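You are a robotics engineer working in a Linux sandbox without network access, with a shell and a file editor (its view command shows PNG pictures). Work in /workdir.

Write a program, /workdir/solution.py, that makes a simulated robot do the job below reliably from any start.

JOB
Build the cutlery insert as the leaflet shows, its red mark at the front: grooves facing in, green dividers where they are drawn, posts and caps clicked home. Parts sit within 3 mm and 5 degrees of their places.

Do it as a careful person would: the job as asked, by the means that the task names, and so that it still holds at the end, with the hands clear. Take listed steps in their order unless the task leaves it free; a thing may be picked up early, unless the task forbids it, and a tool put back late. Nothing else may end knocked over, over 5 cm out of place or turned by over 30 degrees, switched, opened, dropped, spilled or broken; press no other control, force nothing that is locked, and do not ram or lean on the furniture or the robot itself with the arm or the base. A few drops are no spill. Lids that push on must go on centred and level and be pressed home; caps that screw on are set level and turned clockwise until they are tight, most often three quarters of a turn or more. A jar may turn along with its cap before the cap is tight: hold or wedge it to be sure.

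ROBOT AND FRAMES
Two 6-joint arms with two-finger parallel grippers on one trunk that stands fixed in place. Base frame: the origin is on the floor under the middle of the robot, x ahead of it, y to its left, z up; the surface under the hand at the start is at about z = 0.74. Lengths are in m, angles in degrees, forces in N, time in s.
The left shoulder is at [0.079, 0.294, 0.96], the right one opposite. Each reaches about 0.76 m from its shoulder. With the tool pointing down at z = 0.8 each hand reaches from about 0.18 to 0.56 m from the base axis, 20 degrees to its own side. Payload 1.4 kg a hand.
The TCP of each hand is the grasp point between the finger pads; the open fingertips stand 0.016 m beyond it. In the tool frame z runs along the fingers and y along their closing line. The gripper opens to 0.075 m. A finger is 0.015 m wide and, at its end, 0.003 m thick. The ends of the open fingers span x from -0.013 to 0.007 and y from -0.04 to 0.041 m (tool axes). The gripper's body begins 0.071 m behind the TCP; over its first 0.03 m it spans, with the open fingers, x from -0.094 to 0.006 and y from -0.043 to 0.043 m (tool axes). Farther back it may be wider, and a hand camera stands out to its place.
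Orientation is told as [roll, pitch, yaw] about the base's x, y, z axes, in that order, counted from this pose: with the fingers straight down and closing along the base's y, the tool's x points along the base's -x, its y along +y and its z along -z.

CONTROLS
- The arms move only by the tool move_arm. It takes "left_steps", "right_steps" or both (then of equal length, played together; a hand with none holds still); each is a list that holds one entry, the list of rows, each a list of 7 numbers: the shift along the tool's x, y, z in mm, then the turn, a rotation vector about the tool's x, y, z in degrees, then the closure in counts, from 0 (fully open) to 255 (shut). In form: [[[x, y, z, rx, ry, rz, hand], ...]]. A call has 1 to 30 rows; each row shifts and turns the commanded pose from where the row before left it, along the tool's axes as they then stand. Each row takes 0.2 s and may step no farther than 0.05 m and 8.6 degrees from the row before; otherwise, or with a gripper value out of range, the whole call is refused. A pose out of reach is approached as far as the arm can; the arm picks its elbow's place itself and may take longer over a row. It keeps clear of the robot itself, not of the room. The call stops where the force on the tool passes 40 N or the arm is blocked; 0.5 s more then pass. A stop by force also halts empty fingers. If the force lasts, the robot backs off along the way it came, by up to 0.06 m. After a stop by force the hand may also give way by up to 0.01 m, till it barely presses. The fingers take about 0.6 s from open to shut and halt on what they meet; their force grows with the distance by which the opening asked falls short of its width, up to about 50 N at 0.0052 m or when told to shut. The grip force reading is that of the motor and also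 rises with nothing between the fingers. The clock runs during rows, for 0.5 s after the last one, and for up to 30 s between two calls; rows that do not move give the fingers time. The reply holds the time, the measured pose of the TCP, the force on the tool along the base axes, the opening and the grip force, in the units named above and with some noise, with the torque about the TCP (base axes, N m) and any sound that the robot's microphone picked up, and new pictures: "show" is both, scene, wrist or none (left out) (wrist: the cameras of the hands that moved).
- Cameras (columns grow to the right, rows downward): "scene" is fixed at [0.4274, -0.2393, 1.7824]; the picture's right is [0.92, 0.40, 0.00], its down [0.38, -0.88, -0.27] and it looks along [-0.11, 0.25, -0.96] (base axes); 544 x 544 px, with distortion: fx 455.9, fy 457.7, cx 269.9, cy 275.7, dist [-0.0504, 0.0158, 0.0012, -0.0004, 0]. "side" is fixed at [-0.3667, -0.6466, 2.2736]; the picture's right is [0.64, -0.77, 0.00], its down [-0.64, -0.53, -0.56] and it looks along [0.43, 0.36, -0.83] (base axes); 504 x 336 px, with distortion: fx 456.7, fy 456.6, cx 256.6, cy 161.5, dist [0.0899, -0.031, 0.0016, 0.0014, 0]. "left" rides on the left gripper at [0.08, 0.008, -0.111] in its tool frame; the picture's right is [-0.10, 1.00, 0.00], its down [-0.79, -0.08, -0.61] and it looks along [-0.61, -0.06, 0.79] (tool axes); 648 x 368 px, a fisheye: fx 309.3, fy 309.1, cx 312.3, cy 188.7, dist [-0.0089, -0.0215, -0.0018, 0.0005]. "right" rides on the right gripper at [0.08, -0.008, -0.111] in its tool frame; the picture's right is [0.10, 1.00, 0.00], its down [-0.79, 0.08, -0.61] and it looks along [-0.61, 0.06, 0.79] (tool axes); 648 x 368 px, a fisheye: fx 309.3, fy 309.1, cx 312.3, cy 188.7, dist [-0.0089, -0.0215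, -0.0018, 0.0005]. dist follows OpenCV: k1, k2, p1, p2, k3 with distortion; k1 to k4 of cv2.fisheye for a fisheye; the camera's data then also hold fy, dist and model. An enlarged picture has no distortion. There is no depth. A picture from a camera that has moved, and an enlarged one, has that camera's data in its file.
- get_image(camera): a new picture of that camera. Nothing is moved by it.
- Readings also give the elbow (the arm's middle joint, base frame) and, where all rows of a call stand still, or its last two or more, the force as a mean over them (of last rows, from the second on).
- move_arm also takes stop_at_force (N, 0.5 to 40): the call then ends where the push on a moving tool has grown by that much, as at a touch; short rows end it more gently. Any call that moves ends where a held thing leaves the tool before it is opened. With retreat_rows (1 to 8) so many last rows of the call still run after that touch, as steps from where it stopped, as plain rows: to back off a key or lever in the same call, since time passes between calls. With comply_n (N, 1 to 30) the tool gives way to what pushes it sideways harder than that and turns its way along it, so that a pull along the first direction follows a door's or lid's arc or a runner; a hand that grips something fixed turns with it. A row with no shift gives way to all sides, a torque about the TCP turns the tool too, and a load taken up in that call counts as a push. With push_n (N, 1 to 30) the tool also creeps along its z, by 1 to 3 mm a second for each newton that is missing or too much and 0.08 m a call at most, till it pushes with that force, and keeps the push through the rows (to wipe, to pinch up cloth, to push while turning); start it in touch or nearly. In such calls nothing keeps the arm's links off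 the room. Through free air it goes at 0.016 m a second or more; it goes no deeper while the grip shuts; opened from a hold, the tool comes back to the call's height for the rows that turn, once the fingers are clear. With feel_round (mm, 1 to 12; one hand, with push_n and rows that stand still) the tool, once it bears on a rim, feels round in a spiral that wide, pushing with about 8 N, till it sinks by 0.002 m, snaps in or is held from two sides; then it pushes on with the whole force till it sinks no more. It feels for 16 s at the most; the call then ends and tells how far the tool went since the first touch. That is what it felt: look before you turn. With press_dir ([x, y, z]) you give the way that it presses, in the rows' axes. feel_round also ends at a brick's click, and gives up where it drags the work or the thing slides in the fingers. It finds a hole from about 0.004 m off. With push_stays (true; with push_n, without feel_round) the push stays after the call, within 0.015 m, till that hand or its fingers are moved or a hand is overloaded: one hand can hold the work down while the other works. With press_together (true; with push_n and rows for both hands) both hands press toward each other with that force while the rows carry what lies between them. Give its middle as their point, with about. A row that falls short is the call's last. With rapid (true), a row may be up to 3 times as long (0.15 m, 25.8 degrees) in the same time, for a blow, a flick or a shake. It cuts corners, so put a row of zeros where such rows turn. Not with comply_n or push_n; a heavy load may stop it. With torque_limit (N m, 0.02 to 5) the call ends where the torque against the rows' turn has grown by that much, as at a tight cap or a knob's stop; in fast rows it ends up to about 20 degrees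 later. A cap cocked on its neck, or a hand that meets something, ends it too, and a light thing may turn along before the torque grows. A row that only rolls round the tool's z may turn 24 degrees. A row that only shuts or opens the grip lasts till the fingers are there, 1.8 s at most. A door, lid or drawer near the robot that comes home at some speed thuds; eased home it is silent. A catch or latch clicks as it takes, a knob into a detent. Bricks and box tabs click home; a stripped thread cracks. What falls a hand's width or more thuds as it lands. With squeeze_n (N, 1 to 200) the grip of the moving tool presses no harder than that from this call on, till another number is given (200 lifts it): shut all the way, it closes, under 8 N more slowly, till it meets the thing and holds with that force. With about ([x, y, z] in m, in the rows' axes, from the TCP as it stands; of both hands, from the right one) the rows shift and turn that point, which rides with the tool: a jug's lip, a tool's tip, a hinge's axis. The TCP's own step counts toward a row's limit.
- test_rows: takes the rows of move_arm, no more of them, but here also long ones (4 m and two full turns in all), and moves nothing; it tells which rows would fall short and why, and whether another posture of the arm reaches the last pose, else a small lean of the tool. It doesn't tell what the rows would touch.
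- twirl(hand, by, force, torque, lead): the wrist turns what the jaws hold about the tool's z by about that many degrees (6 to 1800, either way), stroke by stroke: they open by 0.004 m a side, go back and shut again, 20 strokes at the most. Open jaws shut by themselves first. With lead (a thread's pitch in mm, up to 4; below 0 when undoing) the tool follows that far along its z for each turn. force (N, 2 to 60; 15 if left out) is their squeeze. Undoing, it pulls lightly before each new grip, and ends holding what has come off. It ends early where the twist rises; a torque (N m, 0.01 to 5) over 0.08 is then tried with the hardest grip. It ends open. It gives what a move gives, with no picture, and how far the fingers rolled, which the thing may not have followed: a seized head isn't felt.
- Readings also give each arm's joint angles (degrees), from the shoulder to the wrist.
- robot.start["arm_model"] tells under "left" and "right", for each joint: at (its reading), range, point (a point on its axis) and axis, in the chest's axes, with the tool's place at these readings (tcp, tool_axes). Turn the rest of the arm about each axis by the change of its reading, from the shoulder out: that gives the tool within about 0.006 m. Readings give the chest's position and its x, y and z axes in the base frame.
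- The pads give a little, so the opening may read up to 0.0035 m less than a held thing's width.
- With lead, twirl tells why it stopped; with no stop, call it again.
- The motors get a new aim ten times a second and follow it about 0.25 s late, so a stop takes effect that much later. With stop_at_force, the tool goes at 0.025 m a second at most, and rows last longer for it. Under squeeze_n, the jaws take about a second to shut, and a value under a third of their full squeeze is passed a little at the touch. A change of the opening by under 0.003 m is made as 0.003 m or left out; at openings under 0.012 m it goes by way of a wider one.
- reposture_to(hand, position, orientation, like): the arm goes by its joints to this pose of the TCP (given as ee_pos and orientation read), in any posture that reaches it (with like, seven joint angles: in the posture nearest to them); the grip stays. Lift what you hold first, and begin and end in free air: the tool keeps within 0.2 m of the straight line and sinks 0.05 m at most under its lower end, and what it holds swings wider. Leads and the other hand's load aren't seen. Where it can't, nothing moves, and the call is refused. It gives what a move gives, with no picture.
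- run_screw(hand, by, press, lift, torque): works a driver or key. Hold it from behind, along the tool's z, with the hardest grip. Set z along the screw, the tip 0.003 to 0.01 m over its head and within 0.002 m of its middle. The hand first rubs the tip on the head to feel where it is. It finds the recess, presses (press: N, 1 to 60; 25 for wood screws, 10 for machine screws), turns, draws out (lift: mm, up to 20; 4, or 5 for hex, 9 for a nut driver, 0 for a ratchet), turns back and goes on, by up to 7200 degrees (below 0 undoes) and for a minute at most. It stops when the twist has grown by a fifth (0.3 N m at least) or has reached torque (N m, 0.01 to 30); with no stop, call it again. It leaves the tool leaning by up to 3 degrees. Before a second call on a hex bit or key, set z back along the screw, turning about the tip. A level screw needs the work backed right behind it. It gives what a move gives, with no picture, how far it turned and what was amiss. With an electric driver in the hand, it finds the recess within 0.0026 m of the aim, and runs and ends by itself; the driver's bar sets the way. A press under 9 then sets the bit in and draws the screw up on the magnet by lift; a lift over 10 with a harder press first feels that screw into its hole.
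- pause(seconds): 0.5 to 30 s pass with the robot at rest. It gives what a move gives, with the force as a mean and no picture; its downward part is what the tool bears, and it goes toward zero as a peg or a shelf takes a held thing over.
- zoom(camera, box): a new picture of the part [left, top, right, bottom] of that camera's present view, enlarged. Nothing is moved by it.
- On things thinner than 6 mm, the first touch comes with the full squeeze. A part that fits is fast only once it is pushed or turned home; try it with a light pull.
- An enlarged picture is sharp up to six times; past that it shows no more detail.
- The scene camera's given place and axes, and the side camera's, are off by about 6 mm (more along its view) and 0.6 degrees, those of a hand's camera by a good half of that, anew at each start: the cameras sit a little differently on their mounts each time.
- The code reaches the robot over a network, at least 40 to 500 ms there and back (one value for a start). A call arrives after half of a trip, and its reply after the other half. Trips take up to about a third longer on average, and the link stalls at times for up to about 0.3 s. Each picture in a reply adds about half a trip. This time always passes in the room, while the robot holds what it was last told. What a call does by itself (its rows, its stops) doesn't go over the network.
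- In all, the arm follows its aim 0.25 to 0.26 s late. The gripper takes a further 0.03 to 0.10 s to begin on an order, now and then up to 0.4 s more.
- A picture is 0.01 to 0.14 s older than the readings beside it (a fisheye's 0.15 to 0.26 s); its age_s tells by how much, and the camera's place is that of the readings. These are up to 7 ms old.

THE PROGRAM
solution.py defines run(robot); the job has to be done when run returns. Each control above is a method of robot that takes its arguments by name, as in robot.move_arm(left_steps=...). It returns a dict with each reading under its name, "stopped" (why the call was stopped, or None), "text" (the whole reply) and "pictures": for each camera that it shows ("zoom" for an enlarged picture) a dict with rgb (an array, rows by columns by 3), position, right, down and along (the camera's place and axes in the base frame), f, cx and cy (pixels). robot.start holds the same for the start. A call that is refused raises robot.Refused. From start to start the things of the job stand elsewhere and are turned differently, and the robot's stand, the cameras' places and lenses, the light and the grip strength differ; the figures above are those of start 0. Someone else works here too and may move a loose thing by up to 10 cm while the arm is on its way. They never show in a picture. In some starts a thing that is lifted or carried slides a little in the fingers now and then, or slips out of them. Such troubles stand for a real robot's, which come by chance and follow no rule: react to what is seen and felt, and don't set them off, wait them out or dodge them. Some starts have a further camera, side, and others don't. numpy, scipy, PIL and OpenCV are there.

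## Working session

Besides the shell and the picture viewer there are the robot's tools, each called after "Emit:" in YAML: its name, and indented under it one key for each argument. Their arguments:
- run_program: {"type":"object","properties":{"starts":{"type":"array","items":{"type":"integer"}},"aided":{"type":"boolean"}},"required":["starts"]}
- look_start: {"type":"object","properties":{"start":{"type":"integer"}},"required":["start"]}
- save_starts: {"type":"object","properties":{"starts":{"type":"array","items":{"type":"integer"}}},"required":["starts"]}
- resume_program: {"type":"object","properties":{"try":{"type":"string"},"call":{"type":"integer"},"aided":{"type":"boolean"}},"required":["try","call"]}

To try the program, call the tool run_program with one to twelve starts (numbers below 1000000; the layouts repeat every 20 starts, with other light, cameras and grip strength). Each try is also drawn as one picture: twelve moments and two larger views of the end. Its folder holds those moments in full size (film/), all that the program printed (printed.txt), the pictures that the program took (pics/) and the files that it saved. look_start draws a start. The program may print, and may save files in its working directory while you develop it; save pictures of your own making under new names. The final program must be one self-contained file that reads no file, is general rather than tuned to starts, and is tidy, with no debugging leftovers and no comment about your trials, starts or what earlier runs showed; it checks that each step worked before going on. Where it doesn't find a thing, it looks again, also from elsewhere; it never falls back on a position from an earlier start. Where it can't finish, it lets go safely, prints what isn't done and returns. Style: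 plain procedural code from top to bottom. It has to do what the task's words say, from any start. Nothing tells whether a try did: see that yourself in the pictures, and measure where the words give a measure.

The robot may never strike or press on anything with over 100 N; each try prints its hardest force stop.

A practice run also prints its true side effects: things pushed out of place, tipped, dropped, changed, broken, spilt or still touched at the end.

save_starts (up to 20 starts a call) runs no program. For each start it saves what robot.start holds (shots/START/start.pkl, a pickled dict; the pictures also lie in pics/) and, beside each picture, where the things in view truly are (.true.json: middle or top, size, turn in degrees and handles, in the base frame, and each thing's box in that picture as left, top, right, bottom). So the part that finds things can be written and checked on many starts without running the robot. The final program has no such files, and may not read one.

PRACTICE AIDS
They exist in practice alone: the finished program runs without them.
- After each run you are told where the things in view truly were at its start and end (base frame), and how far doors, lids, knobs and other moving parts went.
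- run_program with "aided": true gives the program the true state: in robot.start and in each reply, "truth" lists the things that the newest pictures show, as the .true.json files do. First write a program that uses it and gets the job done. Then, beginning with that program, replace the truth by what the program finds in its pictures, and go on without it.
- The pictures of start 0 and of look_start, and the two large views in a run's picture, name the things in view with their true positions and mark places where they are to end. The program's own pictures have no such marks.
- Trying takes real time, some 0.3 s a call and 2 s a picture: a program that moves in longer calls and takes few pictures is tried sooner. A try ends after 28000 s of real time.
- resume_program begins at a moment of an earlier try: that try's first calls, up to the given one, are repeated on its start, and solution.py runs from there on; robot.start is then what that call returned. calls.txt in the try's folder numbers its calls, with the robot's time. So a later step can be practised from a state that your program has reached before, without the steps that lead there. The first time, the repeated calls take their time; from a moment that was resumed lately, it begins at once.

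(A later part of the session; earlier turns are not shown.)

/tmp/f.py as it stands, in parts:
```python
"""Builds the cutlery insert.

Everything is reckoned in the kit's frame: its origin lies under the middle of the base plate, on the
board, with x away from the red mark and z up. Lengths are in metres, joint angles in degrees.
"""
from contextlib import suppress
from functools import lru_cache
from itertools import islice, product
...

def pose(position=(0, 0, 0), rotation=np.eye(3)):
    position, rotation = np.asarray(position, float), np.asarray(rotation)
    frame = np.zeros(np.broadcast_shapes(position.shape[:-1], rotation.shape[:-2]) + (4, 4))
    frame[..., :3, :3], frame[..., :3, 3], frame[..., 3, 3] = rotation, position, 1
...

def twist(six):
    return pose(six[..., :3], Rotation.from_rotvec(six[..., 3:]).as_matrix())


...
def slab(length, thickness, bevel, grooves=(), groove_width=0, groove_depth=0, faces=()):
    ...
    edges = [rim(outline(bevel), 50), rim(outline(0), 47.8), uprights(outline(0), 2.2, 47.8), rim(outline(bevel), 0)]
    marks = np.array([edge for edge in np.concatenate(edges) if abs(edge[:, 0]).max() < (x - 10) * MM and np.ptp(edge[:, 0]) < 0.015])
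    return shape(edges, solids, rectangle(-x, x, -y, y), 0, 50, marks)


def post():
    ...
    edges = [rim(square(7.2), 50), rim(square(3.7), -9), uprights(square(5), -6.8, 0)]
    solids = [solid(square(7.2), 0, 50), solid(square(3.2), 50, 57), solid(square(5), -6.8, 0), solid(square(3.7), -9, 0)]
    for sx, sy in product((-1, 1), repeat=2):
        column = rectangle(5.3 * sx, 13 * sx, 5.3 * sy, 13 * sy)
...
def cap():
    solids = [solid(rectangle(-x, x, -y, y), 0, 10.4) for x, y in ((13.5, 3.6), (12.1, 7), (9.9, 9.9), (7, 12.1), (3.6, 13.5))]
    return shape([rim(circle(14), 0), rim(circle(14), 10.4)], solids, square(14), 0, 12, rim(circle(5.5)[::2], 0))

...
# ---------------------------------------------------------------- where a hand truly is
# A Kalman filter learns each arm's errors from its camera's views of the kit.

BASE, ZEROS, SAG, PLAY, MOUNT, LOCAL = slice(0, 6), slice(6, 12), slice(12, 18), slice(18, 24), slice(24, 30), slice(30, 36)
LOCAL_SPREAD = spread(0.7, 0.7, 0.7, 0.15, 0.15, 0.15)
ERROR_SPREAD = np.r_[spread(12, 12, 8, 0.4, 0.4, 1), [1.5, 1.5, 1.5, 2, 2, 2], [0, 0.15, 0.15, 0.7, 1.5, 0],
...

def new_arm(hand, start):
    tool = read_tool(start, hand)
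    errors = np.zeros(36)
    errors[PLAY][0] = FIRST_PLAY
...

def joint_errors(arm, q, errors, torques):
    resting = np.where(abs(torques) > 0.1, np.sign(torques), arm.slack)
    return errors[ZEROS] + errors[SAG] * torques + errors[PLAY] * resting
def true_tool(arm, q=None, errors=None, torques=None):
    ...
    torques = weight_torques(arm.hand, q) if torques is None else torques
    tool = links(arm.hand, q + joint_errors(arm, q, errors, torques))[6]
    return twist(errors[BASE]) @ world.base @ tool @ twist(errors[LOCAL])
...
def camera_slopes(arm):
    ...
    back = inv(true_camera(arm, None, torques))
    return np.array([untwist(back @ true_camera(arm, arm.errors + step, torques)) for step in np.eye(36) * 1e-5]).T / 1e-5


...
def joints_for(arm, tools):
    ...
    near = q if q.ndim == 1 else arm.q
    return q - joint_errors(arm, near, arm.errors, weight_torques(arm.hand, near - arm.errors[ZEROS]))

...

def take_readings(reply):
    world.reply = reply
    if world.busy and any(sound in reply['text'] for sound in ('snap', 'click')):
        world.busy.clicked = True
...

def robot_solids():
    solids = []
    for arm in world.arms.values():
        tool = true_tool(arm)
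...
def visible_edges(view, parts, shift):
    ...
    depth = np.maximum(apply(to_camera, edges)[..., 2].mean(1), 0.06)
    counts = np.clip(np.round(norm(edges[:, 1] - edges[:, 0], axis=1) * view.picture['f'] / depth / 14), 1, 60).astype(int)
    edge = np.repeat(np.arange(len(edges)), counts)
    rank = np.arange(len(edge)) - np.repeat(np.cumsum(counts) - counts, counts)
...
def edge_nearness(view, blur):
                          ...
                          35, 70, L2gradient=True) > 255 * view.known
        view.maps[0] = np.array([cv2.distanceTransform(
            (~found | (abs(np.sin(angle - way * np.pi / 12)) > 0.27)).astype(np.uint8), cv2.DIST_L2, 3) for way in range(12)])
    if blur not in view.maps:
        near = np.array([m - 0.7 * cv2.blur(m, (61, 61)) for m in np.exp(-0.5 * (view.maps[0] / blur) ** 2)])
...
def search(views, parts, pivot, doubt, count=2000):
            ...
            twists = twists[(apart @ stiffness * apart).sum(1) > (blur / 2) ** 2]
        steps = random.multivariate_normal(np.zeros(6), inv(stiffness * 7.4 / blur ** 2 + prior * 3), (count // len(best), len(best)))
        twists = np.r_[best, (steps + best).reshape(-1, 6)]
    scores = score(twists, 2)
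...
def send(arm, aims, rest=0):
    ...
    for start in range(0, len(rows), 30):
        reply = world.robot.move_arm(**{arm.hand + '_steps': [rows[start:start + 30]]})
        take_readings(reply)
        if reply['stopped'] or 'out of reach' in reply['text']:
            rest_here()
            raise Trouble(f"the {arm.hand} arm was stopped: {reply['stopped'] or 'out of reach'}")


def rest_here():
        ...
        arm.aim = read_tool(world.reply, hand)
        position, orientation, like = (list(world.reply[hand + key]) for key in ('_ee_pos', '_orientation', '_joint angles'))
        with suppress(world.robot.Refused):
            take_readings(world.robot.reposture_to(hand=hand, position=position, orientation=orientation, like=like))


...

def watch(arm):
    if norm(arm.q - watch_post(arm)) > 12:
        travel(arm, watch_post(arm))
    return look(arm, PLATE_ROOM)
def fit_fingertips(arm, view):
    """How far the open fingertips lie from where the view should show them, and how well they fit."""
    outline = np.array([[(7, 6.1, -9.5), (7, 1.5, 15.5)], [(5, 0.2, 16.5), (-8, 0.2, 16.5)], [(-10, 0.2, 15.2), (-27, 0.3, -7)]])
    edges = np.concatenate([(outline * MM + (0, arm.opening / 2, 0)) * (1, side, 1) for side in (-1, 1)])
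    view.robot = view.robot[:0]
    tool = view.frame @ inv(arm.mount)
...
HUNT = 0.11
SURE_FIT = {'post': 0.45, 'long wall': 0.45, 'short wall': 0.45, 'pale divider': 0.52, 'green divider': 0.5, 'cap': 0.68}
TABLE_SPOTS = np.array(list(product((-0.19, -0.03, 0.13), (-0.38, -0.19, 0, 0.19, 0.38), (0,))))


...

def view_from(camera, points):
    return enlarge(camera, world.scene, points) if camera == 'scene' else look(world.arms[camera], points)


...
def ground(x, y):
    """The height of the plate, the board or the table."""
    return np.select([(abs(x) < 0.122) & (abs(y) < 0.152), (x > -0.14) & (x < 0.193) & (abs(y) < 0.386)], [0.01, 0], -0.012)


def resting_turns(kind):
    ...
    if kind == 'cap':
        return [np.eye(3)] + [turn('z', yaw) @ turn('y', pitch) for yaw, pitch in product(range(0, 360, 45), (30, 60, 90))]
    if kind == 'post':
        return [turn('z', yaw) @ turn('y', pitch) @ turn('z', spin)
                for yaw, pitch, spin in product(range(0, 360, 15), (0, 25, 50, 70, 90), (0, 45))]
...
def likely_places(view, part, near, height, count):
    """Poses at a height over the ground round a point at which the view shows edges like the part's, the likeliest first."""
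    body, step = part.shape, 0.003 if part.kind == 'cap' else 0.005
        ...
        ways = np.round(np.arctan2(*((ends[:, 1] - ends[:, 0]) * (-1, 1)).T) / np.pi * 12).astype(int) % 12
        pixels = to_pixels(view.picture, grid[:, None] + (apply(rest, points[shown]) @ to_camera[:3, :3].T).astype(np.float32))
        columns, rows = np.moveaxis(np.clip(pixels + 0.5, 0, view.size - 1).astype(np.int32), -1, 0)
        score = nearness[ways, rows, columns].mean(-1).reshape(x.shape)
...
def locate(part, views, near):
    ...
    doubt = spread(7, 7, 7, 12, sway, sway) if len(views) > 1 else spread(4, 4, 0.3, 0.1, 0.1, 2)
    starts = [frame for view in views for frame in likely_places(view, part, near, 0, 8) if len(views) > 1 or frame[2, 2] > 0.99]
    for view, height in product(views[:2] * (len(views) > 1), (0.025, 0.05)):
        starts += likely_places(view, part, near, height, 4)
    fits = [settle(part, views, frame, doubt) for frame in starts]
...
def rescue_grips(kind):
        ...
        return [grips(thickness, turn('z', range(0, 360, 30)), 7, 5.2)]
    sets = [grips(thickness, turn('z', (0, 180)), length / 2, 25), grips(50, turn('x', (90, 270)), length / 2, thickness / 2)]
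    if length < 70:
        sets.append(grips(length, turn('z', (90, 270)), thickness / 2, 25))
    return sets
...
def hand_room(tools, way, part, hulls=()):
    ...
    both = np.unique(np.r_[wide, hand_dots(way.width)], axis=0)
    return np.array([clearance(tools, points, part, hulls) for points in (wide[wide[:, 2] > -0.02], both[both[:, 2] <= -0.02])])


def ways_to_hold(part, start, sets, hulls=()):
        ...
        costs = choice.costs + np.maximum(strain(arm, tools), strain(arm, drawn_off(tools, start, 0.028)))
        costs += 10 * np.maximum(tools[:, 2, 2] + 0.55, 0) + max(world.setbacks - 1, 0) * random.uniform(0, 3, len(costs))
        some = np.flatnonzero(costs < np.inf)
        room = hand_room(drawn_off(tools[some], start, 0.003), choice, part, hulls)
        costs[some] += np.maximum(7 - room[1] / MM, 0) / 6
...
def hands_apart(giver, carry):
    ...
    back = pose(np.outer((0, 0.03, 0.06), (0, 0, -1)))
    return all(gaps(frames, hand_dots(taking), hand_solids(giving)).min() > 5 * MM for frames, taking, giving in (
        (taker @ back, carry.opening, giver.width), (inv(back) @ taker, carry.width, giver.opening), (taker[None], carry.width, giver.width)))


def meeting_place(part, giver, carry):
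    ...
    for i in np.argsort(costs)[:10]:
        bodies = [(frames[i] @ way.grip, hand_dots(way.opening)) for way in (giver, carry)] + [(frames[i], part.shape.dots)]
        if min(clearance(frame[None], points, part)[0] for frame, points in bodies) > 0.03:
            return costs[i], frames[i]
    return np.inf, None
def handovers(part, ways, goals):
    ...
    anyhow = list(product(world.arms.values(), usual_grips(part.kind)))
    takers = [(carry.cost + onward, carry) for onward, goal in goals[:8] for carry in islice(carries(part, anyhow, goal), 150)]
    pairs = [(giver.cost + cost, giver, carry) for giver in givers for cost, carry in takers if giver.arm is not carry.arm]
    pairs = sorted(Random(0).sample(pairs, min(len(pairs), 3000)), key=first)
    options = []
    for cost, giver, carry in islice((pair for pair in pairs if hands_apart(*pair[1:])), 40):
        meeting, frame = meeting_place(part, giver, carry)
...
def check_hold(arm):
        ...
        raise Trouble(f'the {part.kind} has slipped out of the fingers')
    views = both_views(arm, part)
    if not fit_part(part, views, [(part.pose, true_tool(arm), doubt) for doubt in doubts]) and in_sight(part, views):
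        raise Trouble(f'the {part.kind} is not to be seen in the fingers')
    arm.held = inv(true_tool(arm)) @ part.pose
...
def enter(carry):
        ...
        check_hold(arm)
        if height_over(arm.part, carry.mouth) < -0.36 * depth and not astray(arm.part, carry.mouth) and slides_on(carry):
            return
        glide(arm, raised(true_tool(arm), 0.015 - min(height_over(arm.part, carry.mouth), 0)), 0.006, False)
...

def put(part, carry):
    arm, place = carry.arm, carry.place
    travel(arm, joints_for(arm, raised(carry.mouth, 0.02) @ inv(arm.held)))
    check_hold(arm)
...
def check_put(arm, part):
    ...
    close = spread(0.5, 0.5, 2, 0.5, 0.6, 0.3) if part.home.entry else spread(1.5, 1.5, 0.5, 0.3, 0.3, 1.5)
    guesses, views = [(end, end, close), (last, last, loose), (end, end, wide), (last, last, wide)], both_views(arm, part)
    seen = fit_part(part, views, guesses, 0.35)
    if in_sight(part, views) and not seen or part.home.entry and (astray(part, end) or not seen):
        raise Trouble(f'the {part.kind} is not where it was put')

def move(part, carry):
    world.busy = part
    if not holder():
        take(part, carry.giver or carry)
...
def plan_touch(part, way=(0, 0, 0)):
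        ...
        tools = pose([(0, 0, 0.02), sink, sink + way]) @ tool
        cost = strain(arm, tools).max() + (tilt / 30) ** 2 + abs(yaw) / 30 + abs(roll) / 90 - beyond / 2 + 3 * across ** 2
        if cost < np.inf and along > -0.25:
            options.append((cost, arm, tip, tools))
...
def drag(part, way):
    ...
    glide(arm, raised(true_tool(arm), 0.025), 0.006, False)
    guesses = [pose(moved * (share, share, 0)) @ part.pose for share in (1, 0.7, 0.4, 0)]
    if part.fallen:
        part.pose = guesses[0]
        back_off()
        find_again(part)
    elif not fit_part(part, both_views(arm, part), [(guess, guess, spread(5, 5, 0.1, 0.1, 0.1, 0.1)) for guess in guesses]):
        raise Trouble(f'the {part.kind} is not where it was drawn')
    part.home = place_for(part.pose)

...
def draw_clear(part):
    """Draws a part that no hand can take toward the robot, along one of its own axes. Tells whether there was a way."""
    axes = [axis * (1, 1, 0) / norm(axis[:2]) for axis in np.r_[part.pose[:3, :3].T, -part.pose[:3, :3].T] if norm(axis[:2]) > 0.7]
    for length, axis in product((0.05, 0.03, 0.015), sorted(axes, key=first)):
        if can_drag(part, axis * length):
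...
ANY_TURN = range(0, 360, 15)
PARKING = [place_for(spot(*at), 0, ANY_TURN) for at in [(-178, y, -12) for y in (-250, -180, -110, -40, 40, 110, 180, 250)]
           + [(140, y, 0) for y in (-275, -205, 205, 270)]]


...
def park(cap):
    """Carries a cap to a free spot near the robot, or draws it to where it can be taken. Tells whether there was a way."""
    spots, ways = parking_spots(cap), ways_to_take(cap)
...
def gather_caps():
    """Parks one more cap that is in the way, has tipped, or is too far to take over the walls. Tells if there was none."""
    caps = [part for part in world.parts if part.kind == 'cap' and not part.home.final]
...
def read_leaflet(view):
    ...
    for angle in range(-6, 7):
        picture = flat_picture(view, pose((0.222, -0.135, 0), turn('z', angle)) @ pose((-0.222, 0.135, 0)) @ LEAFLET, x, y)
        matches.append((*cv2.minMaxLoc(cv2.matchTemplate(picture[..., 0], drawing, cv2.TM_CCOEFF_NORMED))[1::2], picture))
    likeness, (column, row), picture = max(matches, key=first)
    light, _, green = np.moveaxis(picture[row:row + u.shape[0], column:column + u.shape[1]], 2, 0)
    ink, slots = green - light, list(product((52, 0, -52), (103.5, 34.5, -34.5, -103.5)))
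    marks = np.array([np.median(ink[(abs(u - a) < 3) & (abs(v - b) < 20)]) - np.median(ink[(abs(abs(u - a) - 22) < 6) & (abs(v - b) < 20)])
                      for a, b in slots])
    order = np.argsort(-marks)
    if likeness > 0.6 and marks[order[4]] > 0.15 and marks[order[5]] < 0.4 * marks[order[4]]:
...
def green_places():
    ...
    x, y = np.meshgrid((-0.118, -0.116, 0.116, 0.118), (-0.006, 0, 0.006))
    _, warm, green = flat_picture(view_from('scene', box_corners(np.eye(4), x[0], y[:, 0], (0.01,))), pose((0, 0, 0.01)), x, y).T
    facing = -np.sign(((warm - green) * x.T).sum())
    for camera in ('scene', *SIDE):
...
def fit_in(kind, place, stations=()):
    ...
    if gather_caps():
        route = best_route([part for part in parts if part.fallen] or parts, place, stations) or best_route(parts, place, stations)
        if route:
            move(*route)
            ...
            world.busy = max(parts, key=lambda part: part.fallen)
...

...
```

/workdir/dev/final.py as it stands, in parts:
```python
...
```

```bash
cd /workdir/dev; python3 - <<'E'
from sub import sub
sub('20',"""    marks = np.array([edge for edge in np.concatenate(edges) if abs(edge[:, 0]).max() < (x - 10) * MM and np.ptp(edge[:, 0]) < 0.015])
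""","""    marks = np.array([edge for edge in np.concatenate(edges)
                      if abs(edge[:, 0]).max() < (x - 10) * MM and np.ptp(edge[:, 0]) < 0.015])
""")
sub('20',"""    solids = [solid(square(7.2), 0, 50), solid(square(3.2), 50, 57), solid(square(5), -6.8, 0), solid(square(3.7), -9, 0)]
""","""    solids = [solid(square(half), z0, z1) for half, z0, z1 in ((7.2, 0, 50), (3.2, 50, 57), (5, -6.8, 0), (3.7, -9, 0))]
""")
sub('20',"""    solids = [solid(rectangle(-x, x, -y, y), 0, 10.4) for x, y in ((13.5, 3.6), (12.1, 7), (9.9, 9.9), (7, 12.1), (3.6, 13.5))]
""","""    corners = ((13.5, 3.6), (12.1, 7), (9.9, 9.9), (7, 12.1), (3.6, 13.5))
    solids = [solid(rectangle(-x, x, -y, y), 0, 10.4) for x, y in corners]
""")
sub('30',"""BASE, ZEROS, SAG, PLAY, MOUNT, LOCAL = slice(0, 6), slice(6, 12), slice(12, 18), slice(18, 24), slice(24, 30), slice(30, 36)
""","""BASE, ZEROS, SAG, PLAY, MOUNT, LOCAL = (slice(start, start + 6) for start in range(0, 36, 6))
""")
sub('30',"""# A Kalman filter learns each arm's errors from its camera's views of the kit.
""","""# A Kalman filter learns each arm's errors from its camera's views of the kit. They come in sixes: the place of the
# arm's base, its joints' zeros, their sag under load, their play, the camera's mount, and a rest that holds only near
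# the present posture.
""")
sub('30',"""    return np.array([untwist(back @ true_camera(arm, arm.errors + step, torques)) for step in np.eye(36) * 1e-5]).T / 1e-5
""","""    changes = [untwist(back @ true_camera(arm, arm.errors + step, torques)) for step in np.eye(36) * 1e-5]
    return np.array(changes).T / 1e-5
""")
sub('40',"""    counts = np.clip(np.round(norm(edges[:, 1] - edges[:, 0], axis=1) * view.picture['f'] / depth / 14), 1, 60).astype(int)
""","""    lengths = norm(edges[:, 1] - edges[:, 0], axis=1) * view.picture['f'] / depth
    counts = np.clip(np.round(lengths / 14), 1, 60).astype(int)
""")
sub('40',"""        view.maps[0] = np.array([cv2.distanceTransform(
            (~found | (abs(np.sin(angle - way * np.pi / 12)) > 0.27)).astype(np.uint8), cv2.DIST_L2, 3) for way in range(12)])
""","""        blanks = [~found | (abs(np.sin(angle - way * np.pi / 12)) > 0.27) for way in range(12)]
        view.maps[0] = np.array([cv2.distanceTransform(blank.astype(np.uint8), cv2.DIST_L2, 3) for blank in blanks])
""")
sub('40',"""        steps = random.multivariate_normal(np.zeros(6), inv(stiffness * 7.4 / blur ** 2 + prior * 3), (count // len(best), len(best)))
""","""        scatter = inv(stiffness * 7.4 / blur ** 2 + prior * 3)
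        steps = random.multivariate_normal(np.zeros(6), scatter, (count // len(best), len(best)))
""")
sub('50',"""        position, orientation, like = (list(world.reply[hand + key]) for key in ('_ee_pos', '_orientation', '_joint angles'))
        with suppress(world.robot.Refused):
            take_readings(world.robot.reposture_to(hand=hand, position=position, orientation=orientation, like=like))
""","""        at, angles, joints = (list(world.reply[hand + key]) for key in ('_ee_pos', '_orientation', '_joint angles'))
        with suppress(world.robot.Refused):
            take_readings(world.robot.reposture_to(hand=hand, position=at, orientation=angles, like=joints))
""")
sub('50',"""        reply = world.robot.move_arm(**{arm.hand + '_steps': [rows[start:start + 30]]})
        take_readings(reply)
""","""        try:
            reply = world.robot.move_arm(**{arm.hand + '_steps': [rows[start:start + 30]]})
        except world.robot.Refused as refusal:
            reply = dict(world.reply, stopped=str(refusal), text='')
        take_readings(reply)
""")
sub('60',"""    outline = np.array([[(7, 6.1, -9.5), (7, 1.5, 15.5)], [(5, 0.2, 16.5), (-8, 0.2, 16.5)], [(-10, 0.2, 15.2), (-27, 0.3, -7)]])
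""","""    outline = np.array([[(7, 6.1, -9.5), (7, 1.5, 15.5)], [(5, 0.2, 16.5), (-8, 0.2, 16.5)],
                        [(-10, 0.2, 15.2), (-27, 0.3, -7)]])
""")
sub('65',"""SURE_FIT = {'post': 0.45, 'long wall': 0.45, 'short wall': 0.45, 'pale divider': 0.52, 'green divider': 0.5, 'cap': 0.68}
""","""SURE_FIT = {'post': 0.45, 'long wall': 0.45, 'short wall': 0.45, 'pale divider': 0.52, 'green divider': 0.5,
            'cap': 0.68}
""")
sub('65',"""    return np.select([(abs(x) < 0.122) & (abs(y) < 0.152), (x > -0.14) & (x < 0.193) & (abs(y) < 0.386)], [0.01, 0], -0.012)
""","""    on_plate, on_board = (abs(x) < 0.122) & (abs(y) < 0.152), (x > -0.14) & (x < 0.193) & (abs(y) < 0.386)
    return np.select([on_plate, on_board], [0.01, 0], -0.012)
""")
sub('65',"""        return [np.eye(3)] + [turn('z', yaw) @ turn('y', pitch) for yaw, pitch in product(range(0, 360, 45), (30, 60, 90))]
""","""        return [np.eye(3)] + [turn('z', yaw) @ turn('y', pitch)
                              for yaw, pitch in product(range(0, 360, 45), (30, 60, 90))]
""")
sub('65',"""Poses at a height over the ground round a point at which the view shows edges like the part's, the likeliest first.""","""The likeliest poses round a point, at a height over the ground, at which the view shows the part's edges.""")
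sub('65',"""        pixels = to_pixels(view.picture, grid[:, None] + (apply(rest, points[shown]) @ to_camera[:3, :3].T).astype(np.float32))
""","""        pattern = (apply(rest, points[shown]) @ to_camera[:3, :3].T).astype(np.float32)
        pixels = to_pixels(view.picture, grid[:, None] + pattern)
""")
sub('65',"""    starts = [frame for view in views for frame in likely_places(view, part, near, 0, 8) if len(views) > 1 or frame[2, 2] > 0.99]
""","""    starts = [frame for view in views for frame in likely_places(view, part, near, 0, 8)
              if len(views) > 1 or frame[2, 2] > 0.99]
""")
sub('70',"""    sets = [grips(thickness, turn('z', (0, 180)), length / 2, 25), grips(50, turn('x', (90, 270)), length / 2, thickness / 2)]
""","""    sets = [grips(thickness, turn('z', (0, 180)), length / 2, 25),
            grips(50, turn('x', (90, 270)), length / 2, thickness / 2)]
""")
sub('70',"""    return np.array([clearance(tools, points, part, hulls) for points in (wide[wide[:, 2] > -0.02], both[both[:, 2] <= -0.02])])
""","""    tips, rest = wide[wide[:, 2] > -0.02], both[both[:, 2] <= -0.02]
    return np.array([clearance(tools, tips, part, hulls), clearance(tools, rest, part, hulls)])
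""")
sub('70',"""        costs += 10 * np.maximum(tools[:, 2, 2] + 0.55, 0) + max(world.setbacks - 1, 0) * random.uniform(0, 3, len(costs))
""","""        costs += 10 * np.maximum(tools[:, 2, 2] + 0.55, 0)
        costs += max(world.setbacks - 1, 0) * random.uniform(0, 3, len(costs))
""")
sub('70',"""    return all(gaps(frames, hand_dots(taking), hand_solids(giving)).min() > 5 * MM for frames, taking, giving in (
        (taker @ back, carry.opening, giver.width), (inv(back) @ taker, carry.width, giver.opening), (taker[None], carry.width, giver.width)))
""","""    stages = ((taker @ back, carry.opening, giver.width), (taker[None], carry.width, giver.width),
              (inv(back) @ taker, carry.width, giver.opening))
    return all(gaps(frames, hand_dots(taking), hand_solids(giving)).min() > 5 * MM for frames, taking, giving in stages)
""")
sub('70',"""        bodies = [(frames[i] @ way.grip, hand_dots(way.opening)) for way in (giver, carry)] + [(frames[i], part.shape.dots)]
""","""        bodies = [(frames[i] @ way.grip, hand_dots(way.opening)) for way in (giver, carry)]
        bodies.append((frames[i], part.shape.dots))
""")
sub('70',"""    takers = [(carry.cost + onward, carry) for onward, goal in goals[:8] for carry in islice(carries(part, anyhow, goal), 150)]
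    pairs = [(giver.cost + cost, giver, carry) for giver in givers for cost, carry in takers if giver.arm is not carry.arm]
""","""    takers = [(carry.cost + onward, carry)
              for onward, goal in goals[:8] for carry in islice(carries(part, anyhow, goal), 150)]
    pairs = [(giver.cost + cost, giver, carry)
             for giver in givers for cost, carry in takers if giver.arm is not carry.arm]
""")
sub('80',"""        if height_over(arm.part, carry.mouth) < -0.36 * depth and not astray(arm.part, carry.mouth) and slides_on(carry):
""","""        sunk = height_over(arm.part, carry.mouth) < -0.36 * depth
        if sunk and not astray(arm.part, carry.mouth) and slides_on(carry):
""")
sub('80',"""    guesses, views = [(end, end, close), (last, last, loose), (end, end, wide), (last, last, wide)], both_views(arm, part)
    seen = fit_part(part, views, guesses, 0.35)
""","""    views = both_views(arm, part)
    seen = fit_part(part, views, [(end, end, close), (last, last, loose), (end, end, wide), (last, last, wide)], 0.35)
""")
sub('80',"""        cost = strain(arm, tools).max() + (tilt / 30) ** 2 + abs(yaw) / 30 + abs(roll) / 90 - beyond / 2 + 3 * across ** 2
""","""        dislike = (tilt / 30) ** 2 + abs(yaw) / 30 + abs(roll) / 90 - beyond / 2 + 3 * across ** 2
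        cost = strain(arm, tools).max() + dislike
""")
sub('80',"""    guesses = [pose(moved * (share, share, 0)) @ part.pose for share in (1, 0.7, 0.4, 0)]
    if part.fallen:
        part.pose = guesses[0]
        back_off()
        find_again(part)
    elif not fit_part(part, both_views(arm, part), [(guess, guess, spread(5, 5, 0.1, 0.1, 0.1, 0.1)) for guess in guesses]):
""","""    guesses = [pose(moved * (share, share, 0)) @ part.pose for share in (1, 0.7, 0.4, 0)]
    doubt = spread(5, 5, 0.1, 0.1, 0.1, 0.1)
    if part.fallen:
        part.pose = guesses[0]
        back_off()
        find_again(part)
    elif not fit_part(part, both_views(arm, part), [(guess, guess, doubt) for guess in guesses]):
""")
sub('80',"""    axes = [axis * (1, 1, 0) / norm(axis[:2]) for axis in np.r_[part.pose[:3, :3].T, -part.pose[:3, :3].T] if norm(axis[:2]) > 0.7]
""","""    own = part.pose[:3, :3].T
    axes = [axis * (1, 1, 0) / norm(axis[:2]) for axis in np.r_[own, -own] if norm(axis[:2]) > 0.7]
""")
sub('85',"""PARKING = [place_for(spot(*at), 0, ANY_TURN) for at in [(-178, y, -12) for y in (-250, -180, -110, -40, 40, 110, 180, 250)]
           + [(140, y, 0) for y in (-275, -205, 205, 270)]]
""","""PARKING = ([place_for(spot(-178, y, -12), 0, ANY_TURN) for y in (-250, -180, -110, -40, 40, 110, 180, 250)]
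           + [place_for(spot(140, y), 0, ANY_TURN) for y in (-275, -205, 205, 270)])
""")
sub('85',"""Carries a cap to a free spot near the robot, or draws it to where it can be taken. Tells whether there was a way.""","""Carries a cap to a free spot near the robot, or draws it to where it can be taken. Tells whether it could.""")
sub('85',"""Parks one more cap that is in the way, has tipped, or is too far to take over the walls. Tells if there was none.""","""Parks a cap that is in the way, has tipped, or is too far to take over the walls. Tells if there was none.""")
sub('85',"""        picture = flat_picture(view, pose((0.222, -0.135, 0), turn('z', angle)) @ pose((-0.222, 0.135, 0)) @ LEAFLET, x, y)
        matches.append((*cv2.minMaxLoc(cv2.matchTemplate(picture[..., 0], drawing, cv2.TM_CCOEFF_NORMED))[1::2], picture))
""","""        page = pose((0.222, -0.135, 0), turn('z', angle)) @ pose((-0.222, 0.135, 0)) @ LEAFLET
        picture = flat_picture(view, page, x, y)
        _, likeness, _, corner = cv2.minMaxLoc(cv2.matchTemplate(picture[..., 0], drawing, cv2.TM_CCOEFF_NORMED))
        matches.append((likeness, corner, picture))
""")
sub('85',"""    marks = np.array([np.median(ink[(abs(u - a) < 3) & (abs(v - b) < 20)]) - np.median(ink[(abs(abs(u - a) - 22) < 6) & (abs(v - b) < 20)])
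                      for a, b in slots])
""","""    marks = np.array([np.median(ink[(abs(u - a) < 3) & (abs(v - b) < 20)])
                      - np.median(ink[(abs(abs(u - a) - 22) < 6) & (abs(v - b) < 20)]) for a, b in slots])
""")
sub('85',"""    _, warm, green = flat_picture(view_from('scene', box_corners(np.eye(4), x[0], y[:, 0], (0.01,))), pose((0, 0, 0.01)), x, y).T
""","""    view = view_from('scene', box_corners(np.eye(4), x[0], y[:, 0], (0.01,)))
    _, warm, green = flat_picture(view, pose((0, 0, 0.01)), x, y).T
""")
sub('90',"""        route = best_route([part for part in parts if part.fallen] or parts, place, stations) or best_route(parts, place, stations)
        if route:
            move(*route)
        elif holder() or not any(draw_clear(part) for part in parts if part.fallen):
""","""        fallen = [part for part in parts if part.fallen]
        route = fallen and best_route(fallen, place, stations) or best_route(parts, place, stations)
        if route:
            move(*route)
        elif holder() or not any(draw_clear(part) for part in fallen):
""")
sub('90',"""    on_plate = [place_for(spot(x, y, 10, yaw)) for x, y, yaw in product((-65, -45, -25, 0), (-35, 0, 35), range(-135, 136, 15))]
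""","""    on_plate = [place_for(spot(x, y, 10, yaw))
                for x, y, yaw in product((-65, -45, -25, 0), (-35, 0, 35), range(-135, 136, 15))]
""")
sub('90',"""def build(greens):
""","""def build(greens):
    \"\"\"The leaflet's steps in their order. A station is a place where a part can rest to be gripped anew.\"\"\"
""")
sub('90',"""    except Trouble as trouble:
        missing = {kind: count - sum(part.done for part in world.parts if part.kind == kind) for kind, count in COUNTS.items()}
        print(f'Stopped, as {trouble}. Not fitted:', ', '.join(f'{count} x {kind}' for kind, count in missing.items() if count))
""","""    except (Trouble, robot.Refused) as trouble:
        missing = Counter(COUNTS) - Counter(part.kind for part in world.parts if part.done)
        print(f'Stopped, as {trouble}. Not fitted:', ', '.join(f'{count} x {kind}' for kind, count in missing.items()))
""")
sub('10',"from contextlib import suppress\n","from collections import Counter\nfrom contextlib import suppress\n")
sub('80',"def put(part, carry):\n",'def put(part, carry):\n    """Brings the held part to the end of its carry and lets go of it there."""\n')
sub('80',"def move(part, carry):\n",'def move(part, carry):\n    """Takes a part, unless it is held already, and puts it where the carry ends."""\n')
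sub('60',"def watch(arm):\n",'def watch(arm):\n    """Brings a hand to its post beside the kit and takes a look from there."""\n')
sub('65',"def view_from(camera, points):\n",'def view_from(camera, points):\n    """An enlarged picture of these points from the scene camera or from a hand\'s."""\n')
sub('40',"def robot_solids():\n",'def robot_solids():\n    """The blocks of both arms and hands, which hide what lies behind them."""\n')
sub('30',"def take_readings(reply):\n",'def take_readings(reply):\n    """Takes in the reply to a move: the joints, the fingers and the sound of a click."""\n')
sub('30',"def joint_errors(arm, q, errors, torques):\n",'def joint_errors(arm, errors, torques):\n    """By how much each joint stands beside its reading."""\n')
sub('30',"q + joint_errors(arm, q, errors, torques)","q + joint_errors(arm, errors, torques)")
sub('30',"joint_errors(arm, near, arm.errors,","joint_errors(arm, arm.errors,")
sub('30',"def new_arm(hand, start):\n",'def new_arm(hand, start):\n    """An arm with its joint readings (q), its commanded pose (aim), its errors and the part that it holds."""\n')
sub('10',"def pose(position=(0, 0, 0), rotation=np.eye(3)):\n",'def pose(position=(0, 0, 0), rotation=np.eye(3)):\n    """One 4 x 4 frame, or an array of them."""\n')
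sub('10',"def twist(six):\n",'def twist(six):\n    """The frame for a shift and a rotation vector."""\n')
sub('10','''"""Builds the cutlery insert.

Everything is reckoned in the kit's frame: its origin lies under the middle of the base plate, on the
board, with x away from the red mark and z up. Lengths are in metres, joint angles in degrees.
"""''','''"""Builds the cutlery insert as its leaflet shows.

The drawn edges of the kit's parts are fitted to the pictures: this finds the kit, tells where each hand truly is,
and shows how a part lies in the fingers and whether it has gone home. The job itself is at the end of the file.

Everything is reckoned in the kit's frame: its origin lies under the middle of the base plate, on the board, with x
away from the robot and z up. Lengths are in metres, joint angles in degrees. A doubt is a covariance or a spread.
"""''')
E
python3 final.py /tmp/f.py; awk 'length>120{print FNR":"$0}' /tmp/f.py; grep -n "note(\|keep(\|close_up\|checkpoint\|mmdeg" /tmp/f.py; grep -n "joint_errors" *.py | head -3
python3 - <<'E'
import ast,builtins,symtable
src=open('/tmp/f.py').read();t=ast.parse(src)
top={n.name for n in t.body if isinstance(n,(ast.FunctionDef,ast.ClassDef))}
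for n in t.body:
    if isinstance(n,ast.Assign):
        top|={x.id for tg in n.targets for x in ast.walk(tg) if isinstance(x,ast.Name)}
    if isinstance(n,(ast.Import,ast.ImportFrom)): top|={a.asname or a.name for a in n.names}
used={x.id for x in ast.walk(t) if isinstance(x,ast.Name) and isinstance(x.ctx,ast.Load)}
print('unused top',top-used)
def walk(s):
    for y in s.get_symbols():
        if y.is_global() and y.is_referenced() and y.get_name() not in top and not hasattr(builtins,y.get_name()): print('undefined',s.get_name(),y.get_name())
    for c in s.get_children(): walk(c)
walk(symtable.symtable(src,'f','exec'))
for f in ast.walk(t):
    if isinstance(f,ast.FunctionDef):
        st={x.id for x in ast.walk(f) if isinstance(x,ast.Name) and isinstance(x.ctx,ast.Store)}|{a.arg for a in f.args.args}
        ld={x.id for x in ast.walk(f) if isinstance(x,ast.Name) and isinstance(x.ctx,ast.Load)}
        if st-ld-{'_'}: print('unused local',f.name,st-ld)
E
wc /tmp/f.py
```

```text
unused top {'run'}
undefined top i
undefined top y
undefined top row
 1927 12278 93300 /tmp/f.py
```

```bash
cd /workdir; rm -rf /tmp/src_c10b; cp -r src /tmp/src_c10b; python3 dev/final.py; python3 -c "import solution" && cp solution.py /tmp/final_1.py; tail -62 solution.py | head -5
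```

```text
                for x, y, yaw in product((-65, -45, -25, 0), (-35, 0, 35), range(-135, 136, 15))]
    grooves = [place_for(spot(0, -69, 10), 50, either)]
    near_grooves = [place_for(spot(-52, y, 10, 90), 50, either) for y in (-103.5, -34.5, 34.5)]
    leans = range(0, 25, 4)
    for x, y in corners:
```

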